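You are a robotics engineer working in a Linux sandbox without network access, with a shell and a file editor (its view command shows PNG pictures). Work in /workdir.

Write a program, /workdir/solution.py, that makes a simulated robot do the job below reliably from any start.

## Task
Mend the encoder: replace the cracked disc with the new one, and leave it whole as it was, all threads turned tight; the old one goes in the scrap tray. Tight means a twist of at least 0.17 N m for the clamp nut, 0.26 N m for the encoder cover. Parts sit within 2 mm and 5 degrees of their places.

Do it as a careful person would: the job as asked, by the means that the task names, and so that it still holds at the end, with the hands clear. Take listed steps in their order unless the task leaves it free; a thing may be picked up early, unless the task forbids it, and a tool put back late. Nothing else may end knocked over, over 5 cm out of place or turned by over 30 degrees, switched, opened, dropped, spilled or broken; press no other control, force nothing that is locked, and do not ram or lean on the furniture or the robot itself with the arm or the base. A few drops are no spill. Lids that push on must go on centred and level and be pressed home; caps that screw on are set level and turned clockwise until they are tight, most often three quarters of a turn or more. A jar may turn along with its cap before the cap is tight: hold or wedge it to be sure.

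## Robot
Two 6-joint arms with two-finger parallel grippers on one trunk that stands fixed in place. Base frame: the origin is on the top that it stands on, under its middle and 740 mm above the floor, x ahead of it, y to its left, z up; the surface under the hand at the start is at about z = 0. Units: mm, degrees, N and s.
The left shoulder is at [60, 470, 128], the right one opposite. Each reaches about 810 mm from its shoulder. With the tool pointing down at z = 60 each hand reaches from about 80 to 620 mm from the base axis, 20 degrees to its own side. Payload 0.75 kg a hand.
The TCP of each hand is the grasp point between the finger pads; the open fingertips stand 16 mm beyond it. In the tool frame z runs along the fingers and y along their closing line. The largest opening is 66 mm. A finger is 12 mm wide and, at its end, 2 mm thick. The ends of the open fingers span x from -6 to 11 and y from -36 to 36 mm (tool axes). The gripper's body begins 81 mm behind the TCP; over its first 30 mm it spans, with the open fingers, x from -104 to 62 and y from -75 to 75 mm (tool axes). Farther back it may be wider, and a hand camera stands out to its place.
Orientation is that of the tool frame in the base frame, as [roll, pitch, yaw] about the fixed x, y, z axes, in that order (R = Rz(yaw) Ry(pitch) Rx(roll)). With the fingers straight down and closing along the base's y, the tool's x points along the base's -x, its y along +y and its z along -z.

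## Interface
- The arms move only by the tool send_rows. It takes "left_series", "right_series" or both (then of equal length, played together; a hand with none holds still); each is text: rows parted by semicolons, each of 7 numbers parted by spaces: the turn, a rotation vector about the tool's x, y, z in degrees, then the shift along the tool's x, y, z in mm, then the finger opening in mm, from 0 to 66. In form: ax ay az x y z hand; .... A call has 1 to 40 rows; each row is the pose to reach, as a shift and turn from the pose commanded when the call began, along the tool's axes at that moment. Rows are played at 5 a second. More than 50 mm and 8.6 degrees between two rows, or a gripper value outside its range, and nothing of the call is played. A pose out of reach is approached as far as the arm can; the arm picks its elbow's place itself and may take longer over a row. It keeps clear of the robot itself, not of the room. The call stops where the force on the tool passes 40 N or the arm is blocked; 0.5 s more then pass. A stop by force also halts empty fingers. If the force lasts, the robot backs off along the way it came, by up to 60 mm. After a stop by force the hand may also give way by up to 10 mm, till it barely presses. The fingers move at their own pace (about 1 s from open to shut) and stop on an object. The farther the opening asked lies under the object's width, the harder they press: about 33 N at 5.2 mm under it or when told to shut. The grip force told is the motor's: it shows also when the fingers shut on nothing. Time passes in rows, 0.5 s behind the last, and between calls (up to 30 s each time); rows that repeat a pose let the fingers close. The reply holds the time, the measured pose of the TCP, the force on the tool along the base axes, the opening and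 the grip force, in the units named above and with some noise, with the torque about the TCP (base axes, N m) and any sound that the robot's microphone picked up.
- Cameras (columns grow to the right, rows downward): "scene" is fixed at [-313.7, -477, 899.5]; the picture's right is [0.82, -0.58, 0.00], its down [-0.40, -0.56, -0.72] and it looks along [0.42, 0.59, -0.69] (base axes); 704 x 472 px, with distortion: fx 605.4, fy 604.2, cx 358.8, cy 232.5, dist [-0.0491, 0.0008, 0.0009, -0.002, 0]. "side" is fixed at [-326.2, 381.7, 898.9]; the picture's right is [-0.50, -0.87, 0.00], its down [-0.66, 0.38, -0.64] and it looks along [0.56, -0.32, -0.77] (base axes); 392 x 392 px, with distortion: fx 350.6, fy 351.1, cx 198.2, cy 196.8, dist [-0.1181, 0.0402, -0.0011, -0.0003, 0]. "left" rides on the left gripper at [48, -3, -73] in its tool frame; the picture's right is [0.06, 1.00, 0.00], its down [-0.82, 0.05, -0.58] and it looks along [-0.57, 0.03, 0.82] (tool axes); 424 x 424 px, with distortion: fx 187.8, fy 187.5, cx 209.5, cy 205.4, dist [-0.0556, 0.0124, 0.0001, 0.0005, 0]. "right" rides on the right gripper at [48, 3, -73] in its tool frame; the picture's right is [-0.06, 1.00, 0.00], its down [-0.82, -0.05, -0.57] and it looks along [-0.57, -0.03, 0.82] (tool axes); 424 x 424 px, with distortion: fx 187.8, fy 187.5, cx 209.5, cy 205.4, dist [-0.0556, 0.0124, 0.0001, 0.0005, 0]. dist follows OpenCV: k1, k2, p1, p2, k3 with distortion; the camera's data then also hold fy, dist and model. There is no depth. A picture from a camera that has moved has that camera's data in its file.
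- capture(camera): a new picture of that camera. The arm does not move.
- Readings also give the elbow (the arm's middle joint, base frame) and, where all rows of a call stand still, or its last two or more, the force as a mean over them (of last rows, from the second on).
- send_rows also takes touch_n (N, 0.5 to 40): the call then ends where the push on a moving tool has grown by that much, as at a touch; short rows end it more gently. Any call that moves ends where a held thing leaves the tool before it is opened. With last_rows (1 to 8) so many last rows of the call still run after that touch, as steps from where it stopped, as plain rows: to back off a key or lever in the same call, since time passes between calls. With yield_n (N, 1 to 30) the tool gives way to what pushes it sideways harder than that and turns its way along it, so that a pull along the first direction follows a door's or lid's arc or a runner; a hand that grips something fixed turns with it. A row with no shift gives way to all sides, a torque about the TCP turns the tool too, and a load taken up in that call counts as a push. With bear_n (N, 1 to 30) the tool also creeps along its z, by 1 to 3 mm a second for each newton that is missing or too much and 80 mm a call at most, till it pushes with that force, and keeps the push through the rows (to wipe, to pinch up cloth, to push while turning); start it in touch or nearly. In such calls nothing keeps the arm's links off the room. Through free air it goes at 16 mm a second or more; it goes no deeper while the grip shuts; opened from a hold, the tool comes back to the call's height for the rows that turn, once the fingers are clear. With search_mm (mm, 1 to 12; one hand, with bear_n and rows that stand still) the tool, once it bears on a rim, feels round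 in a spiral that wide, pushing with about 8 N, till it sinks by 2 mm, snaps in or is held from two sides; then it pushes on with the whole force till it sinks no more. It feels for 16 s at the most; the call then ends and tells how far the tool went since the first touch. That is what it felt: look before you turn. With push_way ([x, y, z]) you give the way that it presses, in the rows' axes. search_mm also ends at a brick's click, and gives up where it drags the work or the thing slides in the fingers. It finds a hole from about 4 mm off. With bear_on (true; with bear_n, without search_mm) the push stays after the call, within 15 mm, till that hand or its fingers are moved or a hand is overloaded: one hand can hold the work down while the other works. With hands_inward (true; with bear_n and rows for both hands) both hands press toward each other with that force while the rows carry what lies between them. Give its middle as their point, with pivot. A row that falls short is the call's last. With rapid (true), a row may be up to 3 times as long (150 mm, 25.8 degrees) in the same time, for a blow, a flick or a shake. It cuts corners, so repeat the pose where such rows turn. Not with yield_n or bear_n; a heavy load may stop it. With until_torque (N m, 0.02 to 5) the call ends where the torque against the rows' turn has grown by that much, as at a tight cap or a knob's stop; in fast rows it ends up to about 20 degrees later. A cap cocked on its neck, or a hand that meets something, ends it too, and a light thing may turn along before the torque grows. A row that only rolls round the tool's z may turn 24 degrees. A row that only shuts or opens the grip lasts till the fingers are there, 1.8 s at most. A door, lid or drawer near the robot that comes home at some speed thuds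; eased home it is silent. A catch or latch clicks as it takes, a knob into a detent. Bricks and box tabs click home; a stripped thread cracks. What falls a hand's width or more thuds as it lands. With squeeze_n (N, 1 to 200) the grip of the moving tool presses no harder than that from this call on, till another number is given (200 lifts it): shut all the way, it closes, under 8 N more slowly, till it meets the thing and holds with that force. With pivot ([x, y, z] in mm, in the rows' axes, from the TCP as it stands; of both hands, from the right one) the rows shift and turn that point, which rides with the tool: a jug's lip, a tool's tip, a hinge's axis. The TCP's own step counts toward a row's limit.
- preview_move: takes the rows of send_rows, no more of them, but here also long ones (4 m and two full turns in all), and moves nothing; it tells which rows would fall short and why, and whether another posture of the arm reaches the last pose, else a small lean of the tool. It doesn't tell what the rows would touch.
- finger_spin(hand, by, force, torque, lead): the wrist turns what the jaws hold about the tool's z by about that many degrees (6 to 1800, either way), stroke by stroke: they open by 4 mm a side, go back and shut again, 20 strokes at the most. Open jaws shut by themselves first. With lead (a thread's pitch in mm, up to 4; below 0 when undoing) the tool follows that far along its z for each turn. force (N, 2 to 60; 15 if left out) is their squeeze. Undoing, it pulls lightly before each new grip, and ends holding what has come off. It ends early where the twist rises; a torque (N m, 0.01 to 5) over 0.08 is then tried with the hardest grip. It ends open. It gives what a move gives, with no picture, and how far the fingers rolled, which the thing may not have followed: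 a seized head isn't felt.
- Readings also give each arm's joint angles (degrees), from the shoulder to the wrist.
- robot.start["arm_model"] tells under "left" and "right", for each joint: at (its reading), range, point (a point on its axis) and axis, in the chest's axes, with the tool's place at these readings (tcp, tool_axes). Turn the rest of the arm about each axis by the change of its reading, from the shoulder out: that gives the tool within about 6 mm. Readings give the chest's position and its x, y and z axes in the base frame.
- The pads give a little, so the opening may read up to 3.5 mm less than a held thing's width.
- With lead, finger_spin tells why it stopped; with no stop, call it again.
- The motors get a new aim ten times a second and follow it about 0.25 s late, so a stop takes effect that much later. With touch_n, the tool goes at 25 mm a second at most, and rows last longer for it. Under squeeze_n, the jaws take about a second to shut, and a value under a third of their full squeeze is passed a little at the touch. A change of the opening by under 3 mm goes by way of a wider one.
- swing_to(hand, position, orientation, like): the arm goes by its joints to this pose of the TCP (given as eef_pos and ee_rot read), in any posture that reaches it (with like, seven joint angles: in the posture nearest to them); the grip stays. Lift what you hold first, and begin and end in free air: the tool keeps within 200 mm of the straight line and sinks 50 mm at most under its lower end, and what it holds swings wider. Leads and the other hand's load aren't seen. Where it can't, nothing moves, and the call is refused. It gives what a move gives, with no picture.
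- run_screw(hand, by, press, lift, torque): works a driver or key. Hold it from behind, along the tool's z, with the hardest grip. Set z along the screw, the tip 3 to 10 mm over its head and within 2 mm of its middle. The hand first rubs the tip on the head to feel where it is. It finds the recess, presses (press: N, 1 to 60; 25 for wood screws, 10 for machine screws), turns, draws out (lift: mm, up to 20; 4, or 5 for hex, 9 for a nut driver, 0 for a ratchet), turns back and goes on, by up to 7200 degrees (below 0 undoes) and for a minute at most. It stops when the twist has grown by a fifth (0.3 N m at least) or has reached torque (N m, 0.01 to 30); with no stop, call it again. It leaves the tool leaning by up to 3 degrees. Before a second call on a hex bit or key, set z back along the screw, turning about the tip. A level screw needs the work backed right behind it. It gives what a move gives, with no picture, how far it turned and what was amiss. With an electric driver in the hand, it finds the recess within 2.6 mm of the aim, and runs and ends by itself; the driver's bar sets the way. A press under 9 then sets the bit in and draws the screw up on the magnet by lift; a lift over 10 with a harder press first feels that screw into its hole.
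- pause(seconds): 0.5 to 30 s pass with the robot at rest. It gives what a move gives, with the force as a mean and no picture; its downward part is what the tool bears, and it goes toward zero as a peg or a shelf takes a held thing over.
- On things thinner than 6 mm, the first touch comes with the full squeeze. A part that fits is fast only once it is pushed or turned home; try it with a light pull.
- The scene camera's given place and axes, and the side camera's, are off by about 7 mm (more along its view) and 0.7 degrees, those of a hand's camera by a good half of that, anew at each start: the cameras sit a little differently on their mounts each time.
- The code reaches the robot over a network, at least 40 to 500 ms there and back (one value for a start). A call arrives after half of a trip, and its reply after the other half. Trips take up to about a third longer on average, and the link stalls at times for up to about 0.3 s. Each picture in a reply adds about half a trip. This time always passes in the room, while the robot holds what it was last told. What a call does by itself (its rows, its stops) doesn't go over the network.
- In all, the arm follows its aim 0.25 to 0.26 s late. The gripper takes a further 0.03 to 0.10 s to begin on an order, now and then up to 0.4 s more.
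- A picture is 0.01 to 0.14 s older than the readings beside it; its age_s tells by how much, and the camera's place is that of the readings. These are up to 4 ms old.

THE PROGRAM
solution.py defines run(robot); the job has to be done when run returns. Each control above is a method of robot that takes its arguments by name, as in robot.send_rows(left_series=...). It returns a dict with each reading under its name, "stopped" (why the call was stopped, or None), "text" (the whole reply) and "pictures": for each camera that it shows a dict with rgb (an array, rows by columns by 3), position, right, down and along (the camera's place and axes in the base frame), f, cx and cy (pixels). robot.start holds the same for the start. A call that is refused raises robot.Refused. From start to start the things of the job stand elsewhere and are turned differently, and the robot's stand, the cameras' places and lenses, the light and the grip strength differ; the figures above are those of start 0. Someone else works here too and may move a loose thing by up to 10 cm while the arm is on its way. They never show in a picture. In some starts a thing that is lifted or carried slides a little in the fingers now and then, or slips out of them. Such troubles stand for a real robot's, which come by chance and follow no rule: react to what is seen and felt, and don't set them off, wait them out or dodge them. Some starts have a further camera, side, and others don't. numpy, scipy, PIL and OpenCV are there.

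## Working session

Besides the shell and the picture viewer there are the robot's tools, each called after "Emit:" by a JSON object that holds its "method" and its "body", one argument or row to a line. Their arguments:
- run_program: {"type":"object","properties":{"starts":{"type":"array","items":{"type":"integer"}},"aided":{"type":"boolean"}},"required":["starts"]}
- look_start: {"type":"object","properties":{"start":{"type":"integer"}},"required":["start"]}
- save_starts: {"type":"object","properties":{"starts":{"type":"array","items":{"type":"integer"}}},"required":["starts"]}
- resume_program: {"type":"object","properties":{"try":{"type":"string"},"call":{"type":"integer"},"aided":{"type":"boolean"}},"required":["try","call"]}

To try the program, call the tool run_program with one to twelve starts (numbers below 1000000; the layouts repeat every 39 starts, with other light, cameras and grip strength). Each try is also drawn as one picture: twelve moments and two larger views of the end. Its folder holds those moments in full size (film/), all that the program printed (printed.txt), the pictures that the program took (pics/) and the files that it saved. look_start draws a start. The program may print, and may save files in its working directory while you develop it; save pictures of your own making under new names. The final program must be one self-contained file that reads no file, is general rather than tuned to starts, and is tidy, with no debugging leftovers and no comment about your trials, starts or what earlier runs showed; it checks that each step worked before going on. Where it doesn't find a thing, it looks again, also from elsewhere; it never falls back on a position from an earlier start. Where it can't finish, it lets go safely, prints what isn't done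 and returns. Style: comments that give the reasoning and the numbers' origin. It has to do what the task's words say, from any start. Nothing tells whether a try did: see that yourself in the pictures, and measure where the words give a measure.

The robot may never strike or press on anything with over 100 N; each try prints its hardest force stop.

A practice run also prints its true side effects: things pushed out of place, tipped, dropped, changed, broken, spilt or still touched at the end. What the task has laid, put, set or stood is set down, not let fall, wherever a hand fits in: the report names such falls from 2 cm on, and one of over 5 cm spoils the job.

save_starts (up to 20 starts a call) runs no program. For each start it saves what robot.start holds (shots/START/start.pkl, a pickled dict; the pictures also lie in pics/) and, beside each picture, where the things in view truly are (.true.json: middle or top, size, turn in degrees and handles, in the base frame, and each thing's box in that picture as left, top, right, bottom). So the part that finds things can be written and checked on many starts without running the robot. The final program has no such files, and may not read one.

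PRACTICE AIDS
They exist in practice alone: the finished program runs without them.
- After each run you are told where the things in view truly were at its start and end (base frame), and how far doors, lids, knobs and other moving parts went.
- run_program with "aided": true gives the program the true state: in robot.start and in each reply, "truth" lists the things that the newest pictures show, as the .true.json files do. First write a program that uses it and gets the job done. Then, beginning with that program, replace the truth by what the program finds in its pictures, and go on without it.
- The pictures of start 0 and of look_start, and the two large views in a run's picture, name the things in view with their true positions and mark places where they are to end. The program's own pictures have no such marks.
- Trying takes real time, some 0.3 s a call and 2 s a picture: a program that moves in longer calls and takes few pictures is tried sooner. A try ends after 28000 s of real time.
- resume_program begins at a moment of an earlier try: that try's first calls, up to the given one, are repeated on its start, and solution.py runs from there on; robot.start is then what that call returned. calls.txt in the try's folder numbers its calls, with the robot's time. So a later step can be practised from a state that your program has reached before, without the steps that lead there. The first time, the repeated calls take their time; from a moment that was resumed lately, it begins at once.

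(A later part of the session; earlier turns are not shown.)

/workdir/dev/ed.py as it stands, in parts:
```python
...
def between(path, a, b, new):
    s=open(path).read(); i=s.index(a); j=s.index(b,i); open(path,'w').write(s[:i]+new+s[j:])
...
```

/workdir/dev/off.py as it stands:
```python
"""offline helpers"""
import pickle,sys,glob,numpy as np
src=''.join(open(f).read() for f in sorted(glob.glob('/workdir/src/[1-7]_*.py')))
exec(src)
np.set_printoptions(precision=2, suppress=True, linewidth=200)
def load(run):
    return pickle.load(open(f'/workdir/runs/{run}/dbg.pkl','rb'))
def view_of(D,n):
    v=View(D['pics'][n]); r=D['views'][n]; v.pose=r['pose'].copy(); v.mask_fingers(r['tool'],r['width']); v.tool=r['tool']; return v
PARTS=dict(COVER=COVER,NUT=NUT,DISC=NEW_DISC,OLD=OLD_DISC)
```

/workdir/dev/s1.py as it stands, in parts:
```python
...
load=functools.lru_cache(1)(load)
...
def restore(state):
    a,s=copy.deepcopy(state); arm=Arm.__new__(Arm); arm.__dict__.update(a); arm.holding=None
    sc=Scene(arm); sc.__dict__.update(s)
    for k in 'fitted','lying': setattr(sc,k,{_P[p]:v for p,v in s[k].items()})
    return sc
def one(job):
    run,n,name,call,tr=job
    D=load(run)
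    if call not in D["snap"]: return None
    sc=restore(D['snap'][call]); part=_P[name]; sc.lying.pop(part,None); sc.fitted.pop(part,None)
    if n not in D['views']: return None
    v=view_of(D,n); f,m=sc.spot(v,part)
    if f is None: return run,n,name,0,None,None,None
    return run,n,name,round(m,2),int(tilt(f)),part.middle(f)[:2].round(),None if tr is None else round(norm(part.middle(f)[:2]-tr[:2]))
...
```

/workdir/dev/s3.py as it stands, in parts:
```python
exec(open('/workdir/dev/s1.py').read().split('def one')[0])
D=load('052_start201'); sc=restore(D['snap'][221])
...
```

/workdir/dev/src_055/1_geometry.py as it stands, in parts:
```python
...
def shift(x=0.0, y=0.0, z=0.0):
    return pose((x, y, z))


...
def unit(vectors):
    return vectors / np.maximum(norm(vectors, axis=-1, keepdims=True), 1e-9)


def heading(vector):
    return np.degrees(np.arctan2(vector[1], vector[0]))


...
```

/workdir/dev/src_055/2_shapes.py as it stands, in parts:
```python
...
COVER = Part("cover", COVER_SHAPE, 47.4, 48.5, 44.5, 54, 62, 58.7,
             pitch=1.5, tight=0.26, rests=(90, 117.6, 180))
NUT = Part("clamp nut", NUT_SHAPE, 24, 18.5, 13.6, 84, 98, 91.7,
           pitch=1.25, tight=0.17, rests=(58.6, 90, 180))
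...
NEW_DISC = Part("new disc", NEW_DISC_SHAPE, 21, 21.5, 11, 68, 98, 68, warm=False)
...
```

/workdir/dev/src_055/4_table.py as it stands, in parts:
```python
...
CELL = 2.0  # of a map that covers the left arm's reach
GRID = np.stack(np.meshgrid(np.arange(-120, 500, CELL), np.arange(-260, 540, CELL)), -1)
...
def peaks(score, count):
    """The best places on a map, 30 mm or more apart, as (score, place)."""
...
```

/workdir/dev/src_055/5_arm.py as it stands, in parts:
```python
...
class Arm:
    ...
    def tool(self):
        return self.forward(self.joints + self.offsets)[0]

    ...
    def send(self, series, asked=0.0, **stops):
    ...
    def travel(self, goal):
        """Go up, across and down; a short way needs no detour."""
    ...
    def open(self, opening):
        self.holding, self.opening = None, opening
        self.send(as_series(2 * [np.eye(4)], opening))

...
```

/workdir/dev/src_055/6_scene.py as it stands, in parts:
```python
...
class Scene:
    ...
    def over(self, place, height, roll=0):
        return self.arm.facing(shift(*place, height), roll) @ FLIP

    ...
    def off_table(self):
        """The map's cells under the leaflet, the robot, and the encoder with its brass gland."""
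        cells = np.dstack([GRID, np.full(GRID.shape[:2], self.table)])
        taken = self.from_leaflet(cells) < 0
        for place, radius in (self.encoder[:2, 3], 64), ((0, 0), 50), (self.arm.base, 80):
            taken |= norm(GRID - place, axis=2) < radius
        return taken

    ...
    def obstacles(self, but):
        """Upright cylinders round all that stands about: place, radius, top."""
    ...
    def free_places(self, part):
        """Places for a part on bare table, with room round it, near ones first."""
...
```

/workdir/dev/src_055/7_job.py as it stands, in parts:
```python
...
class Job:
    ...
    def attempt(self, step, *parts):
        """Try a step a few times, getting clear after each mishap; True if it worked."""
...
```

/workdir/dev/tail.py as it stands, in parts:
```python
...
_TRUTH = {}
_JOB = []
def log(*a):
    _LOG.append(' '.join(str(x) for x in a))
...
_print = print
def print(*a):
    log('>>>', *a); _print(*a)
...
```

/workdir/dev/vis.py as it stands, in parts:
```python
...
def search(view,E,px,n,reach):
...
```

```bash
cd /workdir; cat > /tmp/t2.py <<'EOF'
import sys,glob,re
sys.argv=sys.argv[:1]
exec(open('/workdir/dev/s1.py').read().split('def one(job)')[0])
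runs={}
for f in sorted(glob.glob('/workdir/runs/*/dbg.pkl')):
    r=f.split('/')[-2]; n,s=int(r[:3]),int(r.split('start')[1])
    if n<26: continue
    L=open(f.replace('dbg.pkl','log.txt')).read()
    m=re.search(r'=== set_aside cover \(call (\d+)',L)
    if m and '=== get_ready' in L: runs[s%39]=(r,int(m[1]))
S={}
for k,(r,c) in sorted(runs.items()):
    D=load(r)
    if 'snap' in D and c in D['snap']: S[k]=(r,D['snap'][c])
pickle.dump(S,open('/workdir/dev/layouts.pkl','wb')); print(len(S),sorted(set(range(39))-set(S)))
EOF
python /tmp/t2.py
cat > /tmp/t3.py <<'EOF'
import sys
W=[float(x) for x in sys.argv[1:]]; sys.argv=sys.argv[:1]
exec(open('/workdir/dev/s1.py').read().split('def one(job)')[0])
S=pickle.load(open('/workdir/dev/layouts.pkl','rb'))
def places(self,part,w):
    free = self.bare & ~self.off_table()
    for place, radius, _ in self.obstacles(part) + [(self.encoder[:2, 3], 88, 6)]:
        free &= norm(GRID - place, axis=2) > radius
    room = cv2.distanceTransform(np.uint8(free), cv2.DIST_L2, 5) * CELL - part.radius
    reach = norm(GRID - self.arm.base, axis=2)
    handy = (reach > 190) & (reach < 480) & (norm(GRID, axis=2) > 125) & (room > 10)
    score = (np.minimum(room, 25) + 0.1 * np.minimum(norm(GRID, axis=2), 190)
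             + 0.1 * np.minimum(reach, 230) - 0.03 * norm(GRID - self.encoder[:2, 3], axis=2)
             + w*np.minimum(GRID[...,0]-self.encoder[0,3],30))
    s=np.where(handy,score,-np.inf); i=np.unravel_index(s.argmax(),s.shape)
    return GRID[i],room[i],reach[i]
import matplotlib; matplotlib.use('Agg'); import matplotlib.pyplot as plt
fig,ax=plt.subplots(5,8,figsize=(20,15)); ax=ax.ravel()
for k,(r,st) in S.items():
    out=[]
    for w,col in zip(W,'rg'):
        sc=restore(st); sc.bare=np.unpackbits(sc.bare)[:GRID[...,0].size].reshape(GRID.shape[:2]).astype(bool)
        sc.lying.pop(COVER,None)
        for part in COVER,NUT:
            p,room,reach=places(sc,part,w); sc.lying[part]=shift(*p,sc.table)
            d=p-sc.encoder[:2,3]
            out.append(f'{p.astype(int)} dir {heading(d):4.0f} d {norm(d):3.0f} room {room:2.0f} reach {reach:3.0f}')
            ax[k].add_patch(plt.Circle(p,part.radius,fill=False,color=col,lw=2))
    ax[k].imshow(sc.bare&~sc.off_table(),extent=(-120,500,-260,540),origin='lower',cmap='gray',vmin=-1); ax[k].set_title(k); ax[k].axis('off')
    if NEW_DISC in sc.lying: ax[k].add_patch(plt.Circle(sc.lying[NEW_DISC][:2,3],30,color='b'))
    print(k,' | '.join(out[2:]))
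plt.tight_layout(); plt.savefig('/tmp/pl.png',dpi=75)
EOF
python /tmp/t3.py 0 0.08 2>&1 | tail -42
```

```text
37 [13, 14]
Traceback (most recent call last):
  File "/tmp/t3.py", line 17, in <module>
    import matplotlib; matplotlib.use('Agg'); import matplotlib.pyplot as plt
    ^^^^^^^^^^^^^^^^^
ModuleNotFoundError: No module named 'matplotlib'
```

```bash
cd /workdir; python - <<'EOF'
s=open('/tmp/t3.py').read()
i=s.index('import matplotlib')
s=s[:i]+'''
tiles=[]
px=lambda p:(int((p[0]+120)/2),int((p[1]+260)/2))
for k,(r,st) in S.items():
    out=[]; circ=[]
    for w,col in zip(W,((0,0,255),(0,170,0))):
        sc=restore(st); sc.bare=np.unpackbits(sc.bare)[:GRID[...,0].size].reshape(GRID.shape[:2]).astype(bool)
        sc.lying.pop(COVER,None)
        for part in COVER,NUT:
            p,room,reach=places(sc,part,w); sc.lying[part]=shift(*p,sc.table)
            d=p-sc.encoder[:2,3]
            out.append(f'{p.astype(int)} dir {heading(d):4.0f} room {room:2.0f} reach {reach:3.0f}')
            circ.append((px(p),int(part.radius/2),col))
    im=cv2.cvtColor(np.uint8(sc.bare&~sc.off_table())*130+110,cv2.COLOR_GRAY2BGR)
    for c,rr,col in circ: cv2.circle(im,c,rr,col,2)
    if NEW_DISC in sc.lying: cv2.circle(im,px(sc.lying[NEW_DISC][:2,3]),15,(255,0,0),-1)
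    im=np.ascontiguousarray(im[::-1][20:340]); cv2.putText(im,str(k),(5,22),0,.8,(0,0,0),2); tiles.append(im)
    print(k,' | '.join(out[2:]))
while len(tiles)%8: tiles.append(tiles[0]*0)
cv2.imwrite('/tmp/pl.png',cv2.resize(np.vstack([np.hstack(tiles[i:i+8]) for i in range(0,len(tiles),8)]),None,fx=.65,fy=.65,interpolation=cv2.INTER_AREA))
'''
open('/tmp/t3.py','w').write(s)
EOF
python /tmp/t3.py 0 0.08 2>&1 | tail -42
```

```text
0 [290 476] dir   71 room 25 reach 230 | [202 256] dir   76 room 26 reach 257
1 [260 264] dir   54 room 25 reach 287 | [286 188] dir   22 room 25 reach 362
2 [242 288] dir   65 room 26 reach 257 | [294 116] dir  -10 room 25 reach 424
3 [256 264] dir   54 room 25 reach 284 | [234  36] dir  -57 room 25 reach 468
4 [304 236] dir   36 room 25 reach 338 | [302 120] dir  -12 room 25 reach 425
5 [200 288] dir   78 room 26 reach 230 | [232  32] dir  -60 room 25 reach 470
6 [254 276] dir   63 room 26 reach 274 | [240  26] dir  -64 room 25 reach 479
7 [272 330] dir   59 room 24 reach 254 | [314 218] dir   10 room 25 reach 358
8 [-18 188] dir  162 room 25 reach 293 | [162 260] dir   75 room 25 reach 234
9 [208 286] dir   79 room 25 reach 236 | [234  26] dir  -63 room 25 reach 477
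10 [204 284] dir   77 room 25 reach 235 | [272 208] dir   35 room 25 reach 337
11 [ 56 240] dir  139 room 25 reach 230 | [238  34] dir  -57 room 25 reach 471
12 [306 410] dir   63 room 26 reach 254 | [290 166] dir   14 room 25 reach 381
15 [244 340] dir   69 room 20 reach 225 | [222  24] dir  -64 room 25 reach 475
16 [232 278] dir   67 room 25 reach 258 | [226  22] dir  -64 room 25 reach 478
17 [192 248] dir   44 room 25 reach 258 | [200 164] dir   12 room 25 reach 336
18 [242 284] dir   65 room 25 reach 260 | [232  30] dir  -64 room 25 reach 473
19 [256 312] dir   58 room 26 reach 252 | [296 160] dir  -11 room 25 reach 389
20 [246 258] dir   55 room 25 reach 282 | [282 152] dir    9 room 25 reach 388
21 [268 268] dir   57 room 26 reach 290 | [306 168] dir   13 room 25 reach 389
22 [214 286] dir   77 room 25 reach 240 | [248  34] dir  -57 room 25 reach 475
23 [294 406] dir   65 room 25 reach 242 | [240 240] dir   56 room 25 reach 292
24 [250 262] dir   55 room 25 reach 282 | [286 116] dir   -9 room 25 reach 420
25 [294 300] dir   52 room 26 reach 289 | [224  26] dir  -63 room 25 reach 473
26 [246 316] dir   67 room 25 reach 242 | [224  24] dir  -64 room 25 reach 475
27 [274 382] dir   58 room 26 reach 232 | [190  32] dir  -58 room 25 reach 457
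28 [234 274] dir   66 room 26 reach 262 | [296 122] dir   -5 room 25 reach 420
29 [204 284] dir   78 room 25 reach 235 | [294 164] dir   13 room 25 reach 385
30 [284 524] dir   72 room 26 reach 230 | [216  22] dir  -64 room 25 reach 474
31 [264 254] dir   52 room 25 reach 297 | [290 162] dir   13 room 25 reach 385
32 [232 250] dir   46 room 24 reach 279 | [248 118] dir  -10 room 25 reach 399
33 [262 266] dir   56 room 25 reach 287 | [298 160] dir    9 room 25 reach 391
34 [210 272] dir   58 room 26 reach 249 | [250 118] dir  -11 room 25 reach 400
35 [252 268] dir   57 room 26 reach 278 | [292 162] dir   11 room 25 reach 385
36 [276 390] dir   67 room 27 reach 230 | [200 252] dir   74 room 25 reach 259
37 [318 226] dir   33 room 25 reach 355 | [314 142] dir   -0 room 26 reach 415
38 [274 436] dir   71 room 26 reach 217 | [232  28] dir  -59 room 25 reach 474
```

View /tmp/pl.png

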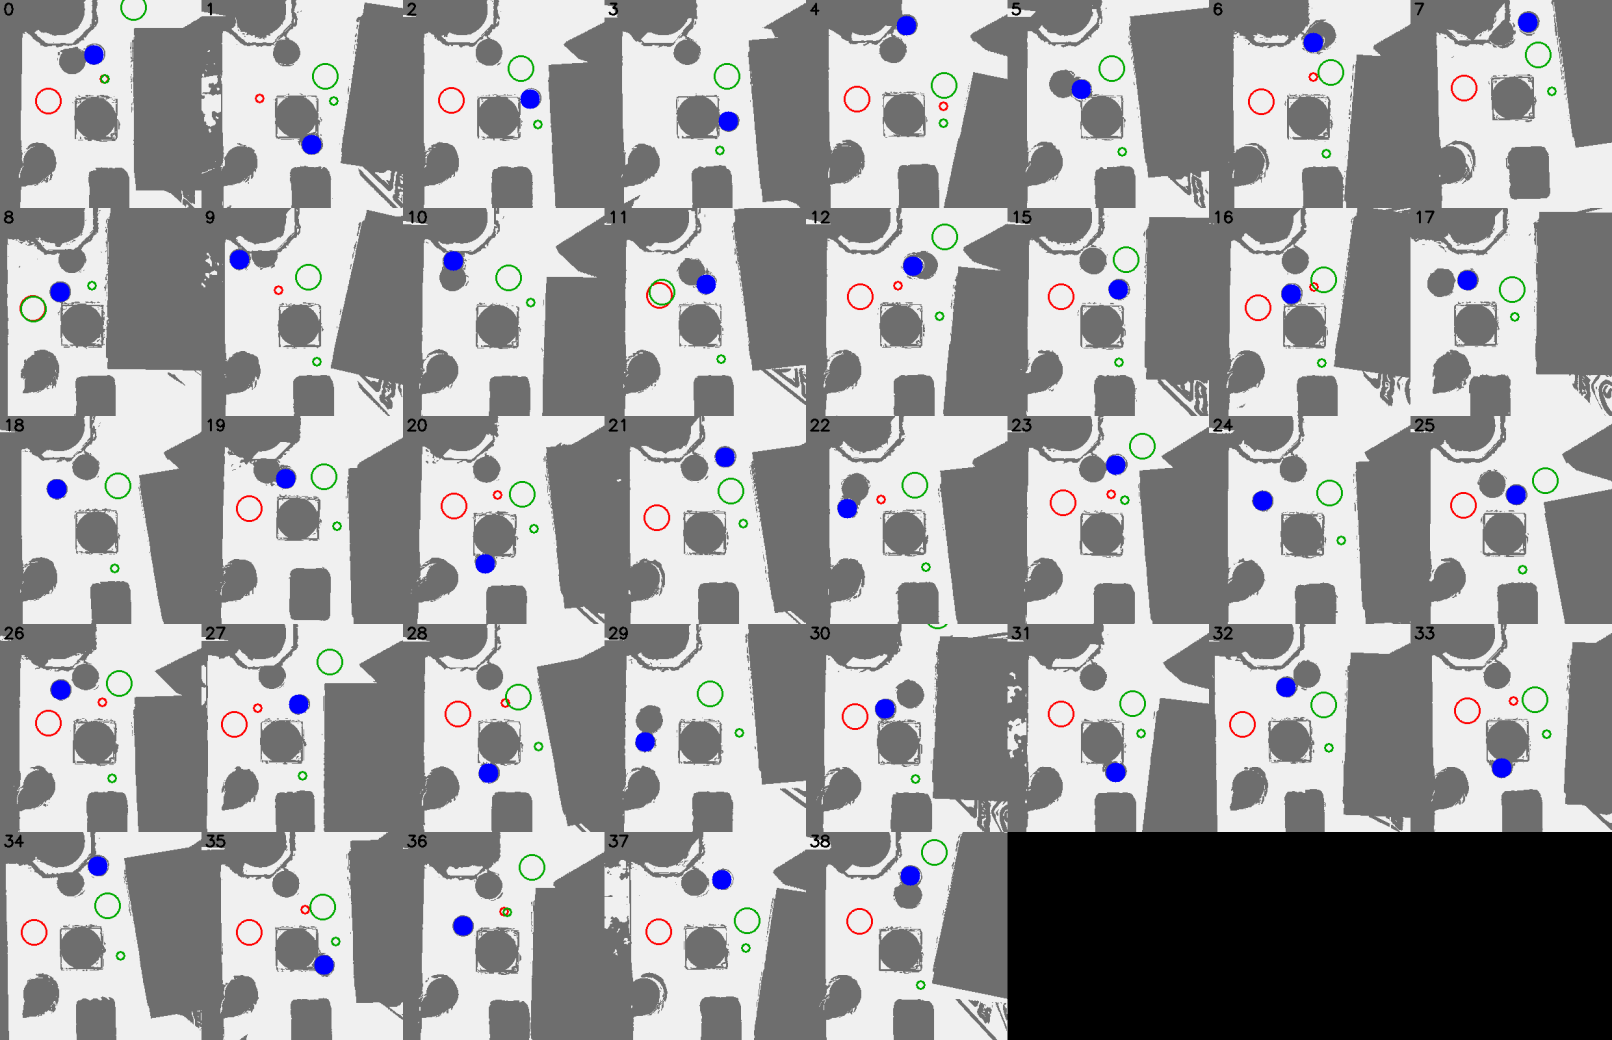

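```bash
cd /workdir; cat > /tmp/e3.py <<'EOF'
exec(open('dev/ed.py').read())
between(c, '''        # Nearer its base or its mast the arm''', '''        return [place for value, place in peaks(np.where(handy''', '''        # Nearer its base or its mast the arm is in its own way; 25 mm of room
        # is ample for the fingers and the map's errors.
        reach, way = norm(GRID - self.arm.base, axis=2), GRID - self.encoder[:2, 3]
        handy = (reach > 190) & (reach < 480) & (norm(GRID, axis=2) > 125) & (room > 10)
        score = (np.minimum(room, 25) + 0.1 * np.minimum(norm(GRID, axis=2), 190)
                 + 0.1 * np.minimum(reach, 230) - 0.04 * norm(way, axis=2))
        # A part that falls tumbles on the way it was going. That should be neither
        # toward the table's edge, behind the robot, nor out of the arm's reach.
        score += EDGE * (np.minimum(way[..., 0], 30) - np.maximum(reach - 340, 0))
''')
EOF
python /tmp/e3.py; cat > dev/x_drop.py <<'EOF'

EDGE = 0.07
def _run(robot):
    global EDGE
    job = Job(robot); arm, scene = job.arm, job.scene; _JOB.append(job)
    job.attempt(job.get_ready)
    seed = int(abs(robot.start['left_eef_pos'][0]) * 10)
    rng = np.random.default_rng(seed)
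    ks = rng.permutation([2, 3, 4, 5])
    for n in range(4):
        if not job.attempt(job.fetch, COVER):
            print('FAILED fetch'); break
        arm.travel(scene.over(scene.encoder[:2, 3], 190, 0))
        EDGE = 0.07 if n < 3 else -0.02
        place = scene.free_places(COVER)[0]; EDGE = 0.07
        way = unit(place - scene.encoder[:2, 3]); k = ks[n]
        w = arm.tool[:3, :3].T @ (*way, 0)
        rows = ";".join(f"0 0 0 {20*i*w[0]:.2f} {20*i*w[1]:.2f} {20*i*w[2]:.2f} {66 if i >= k else 0}" for i in range(1, k + 3))
        scene.lying[COVER] = scene.encoder @ shift(z=70)
        arm.holding = None; arm.opening = 66
        arm.send(rows); robot.pause(seconds=4)
        _TRUTH.pop('encoder cover', None); robot.capture(camera='scene')
        t = _TRUTH.get('encoder cover')
        print(f'DROP {n} k={k} dir {heading(way):.0f} ->', t and (t['centre'], t.get('tilt')), t and f"dist {norm(np.array(t['centre'][:2]) - scene.encoder[:2,3]):.0f}")
        if n == 3: break
        ok = job.attempt(job.take_off, COVER)
        print('recovered' if ok else 'NOT RECOVERED')
        if not ok: break
def print(*a):
    log('>>>', *a)
    if not str(a[0]).startswith('Mishap'): _print(*a)
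EOF
dev/mk.sh dev/x_drop.py; grep -n "bare_table\|def free_places" src/6_scene.py
```

```text
1847 solution.py
99:        self.bare = bare_table(views, self.table)
317:    def free_places(self, part):
```

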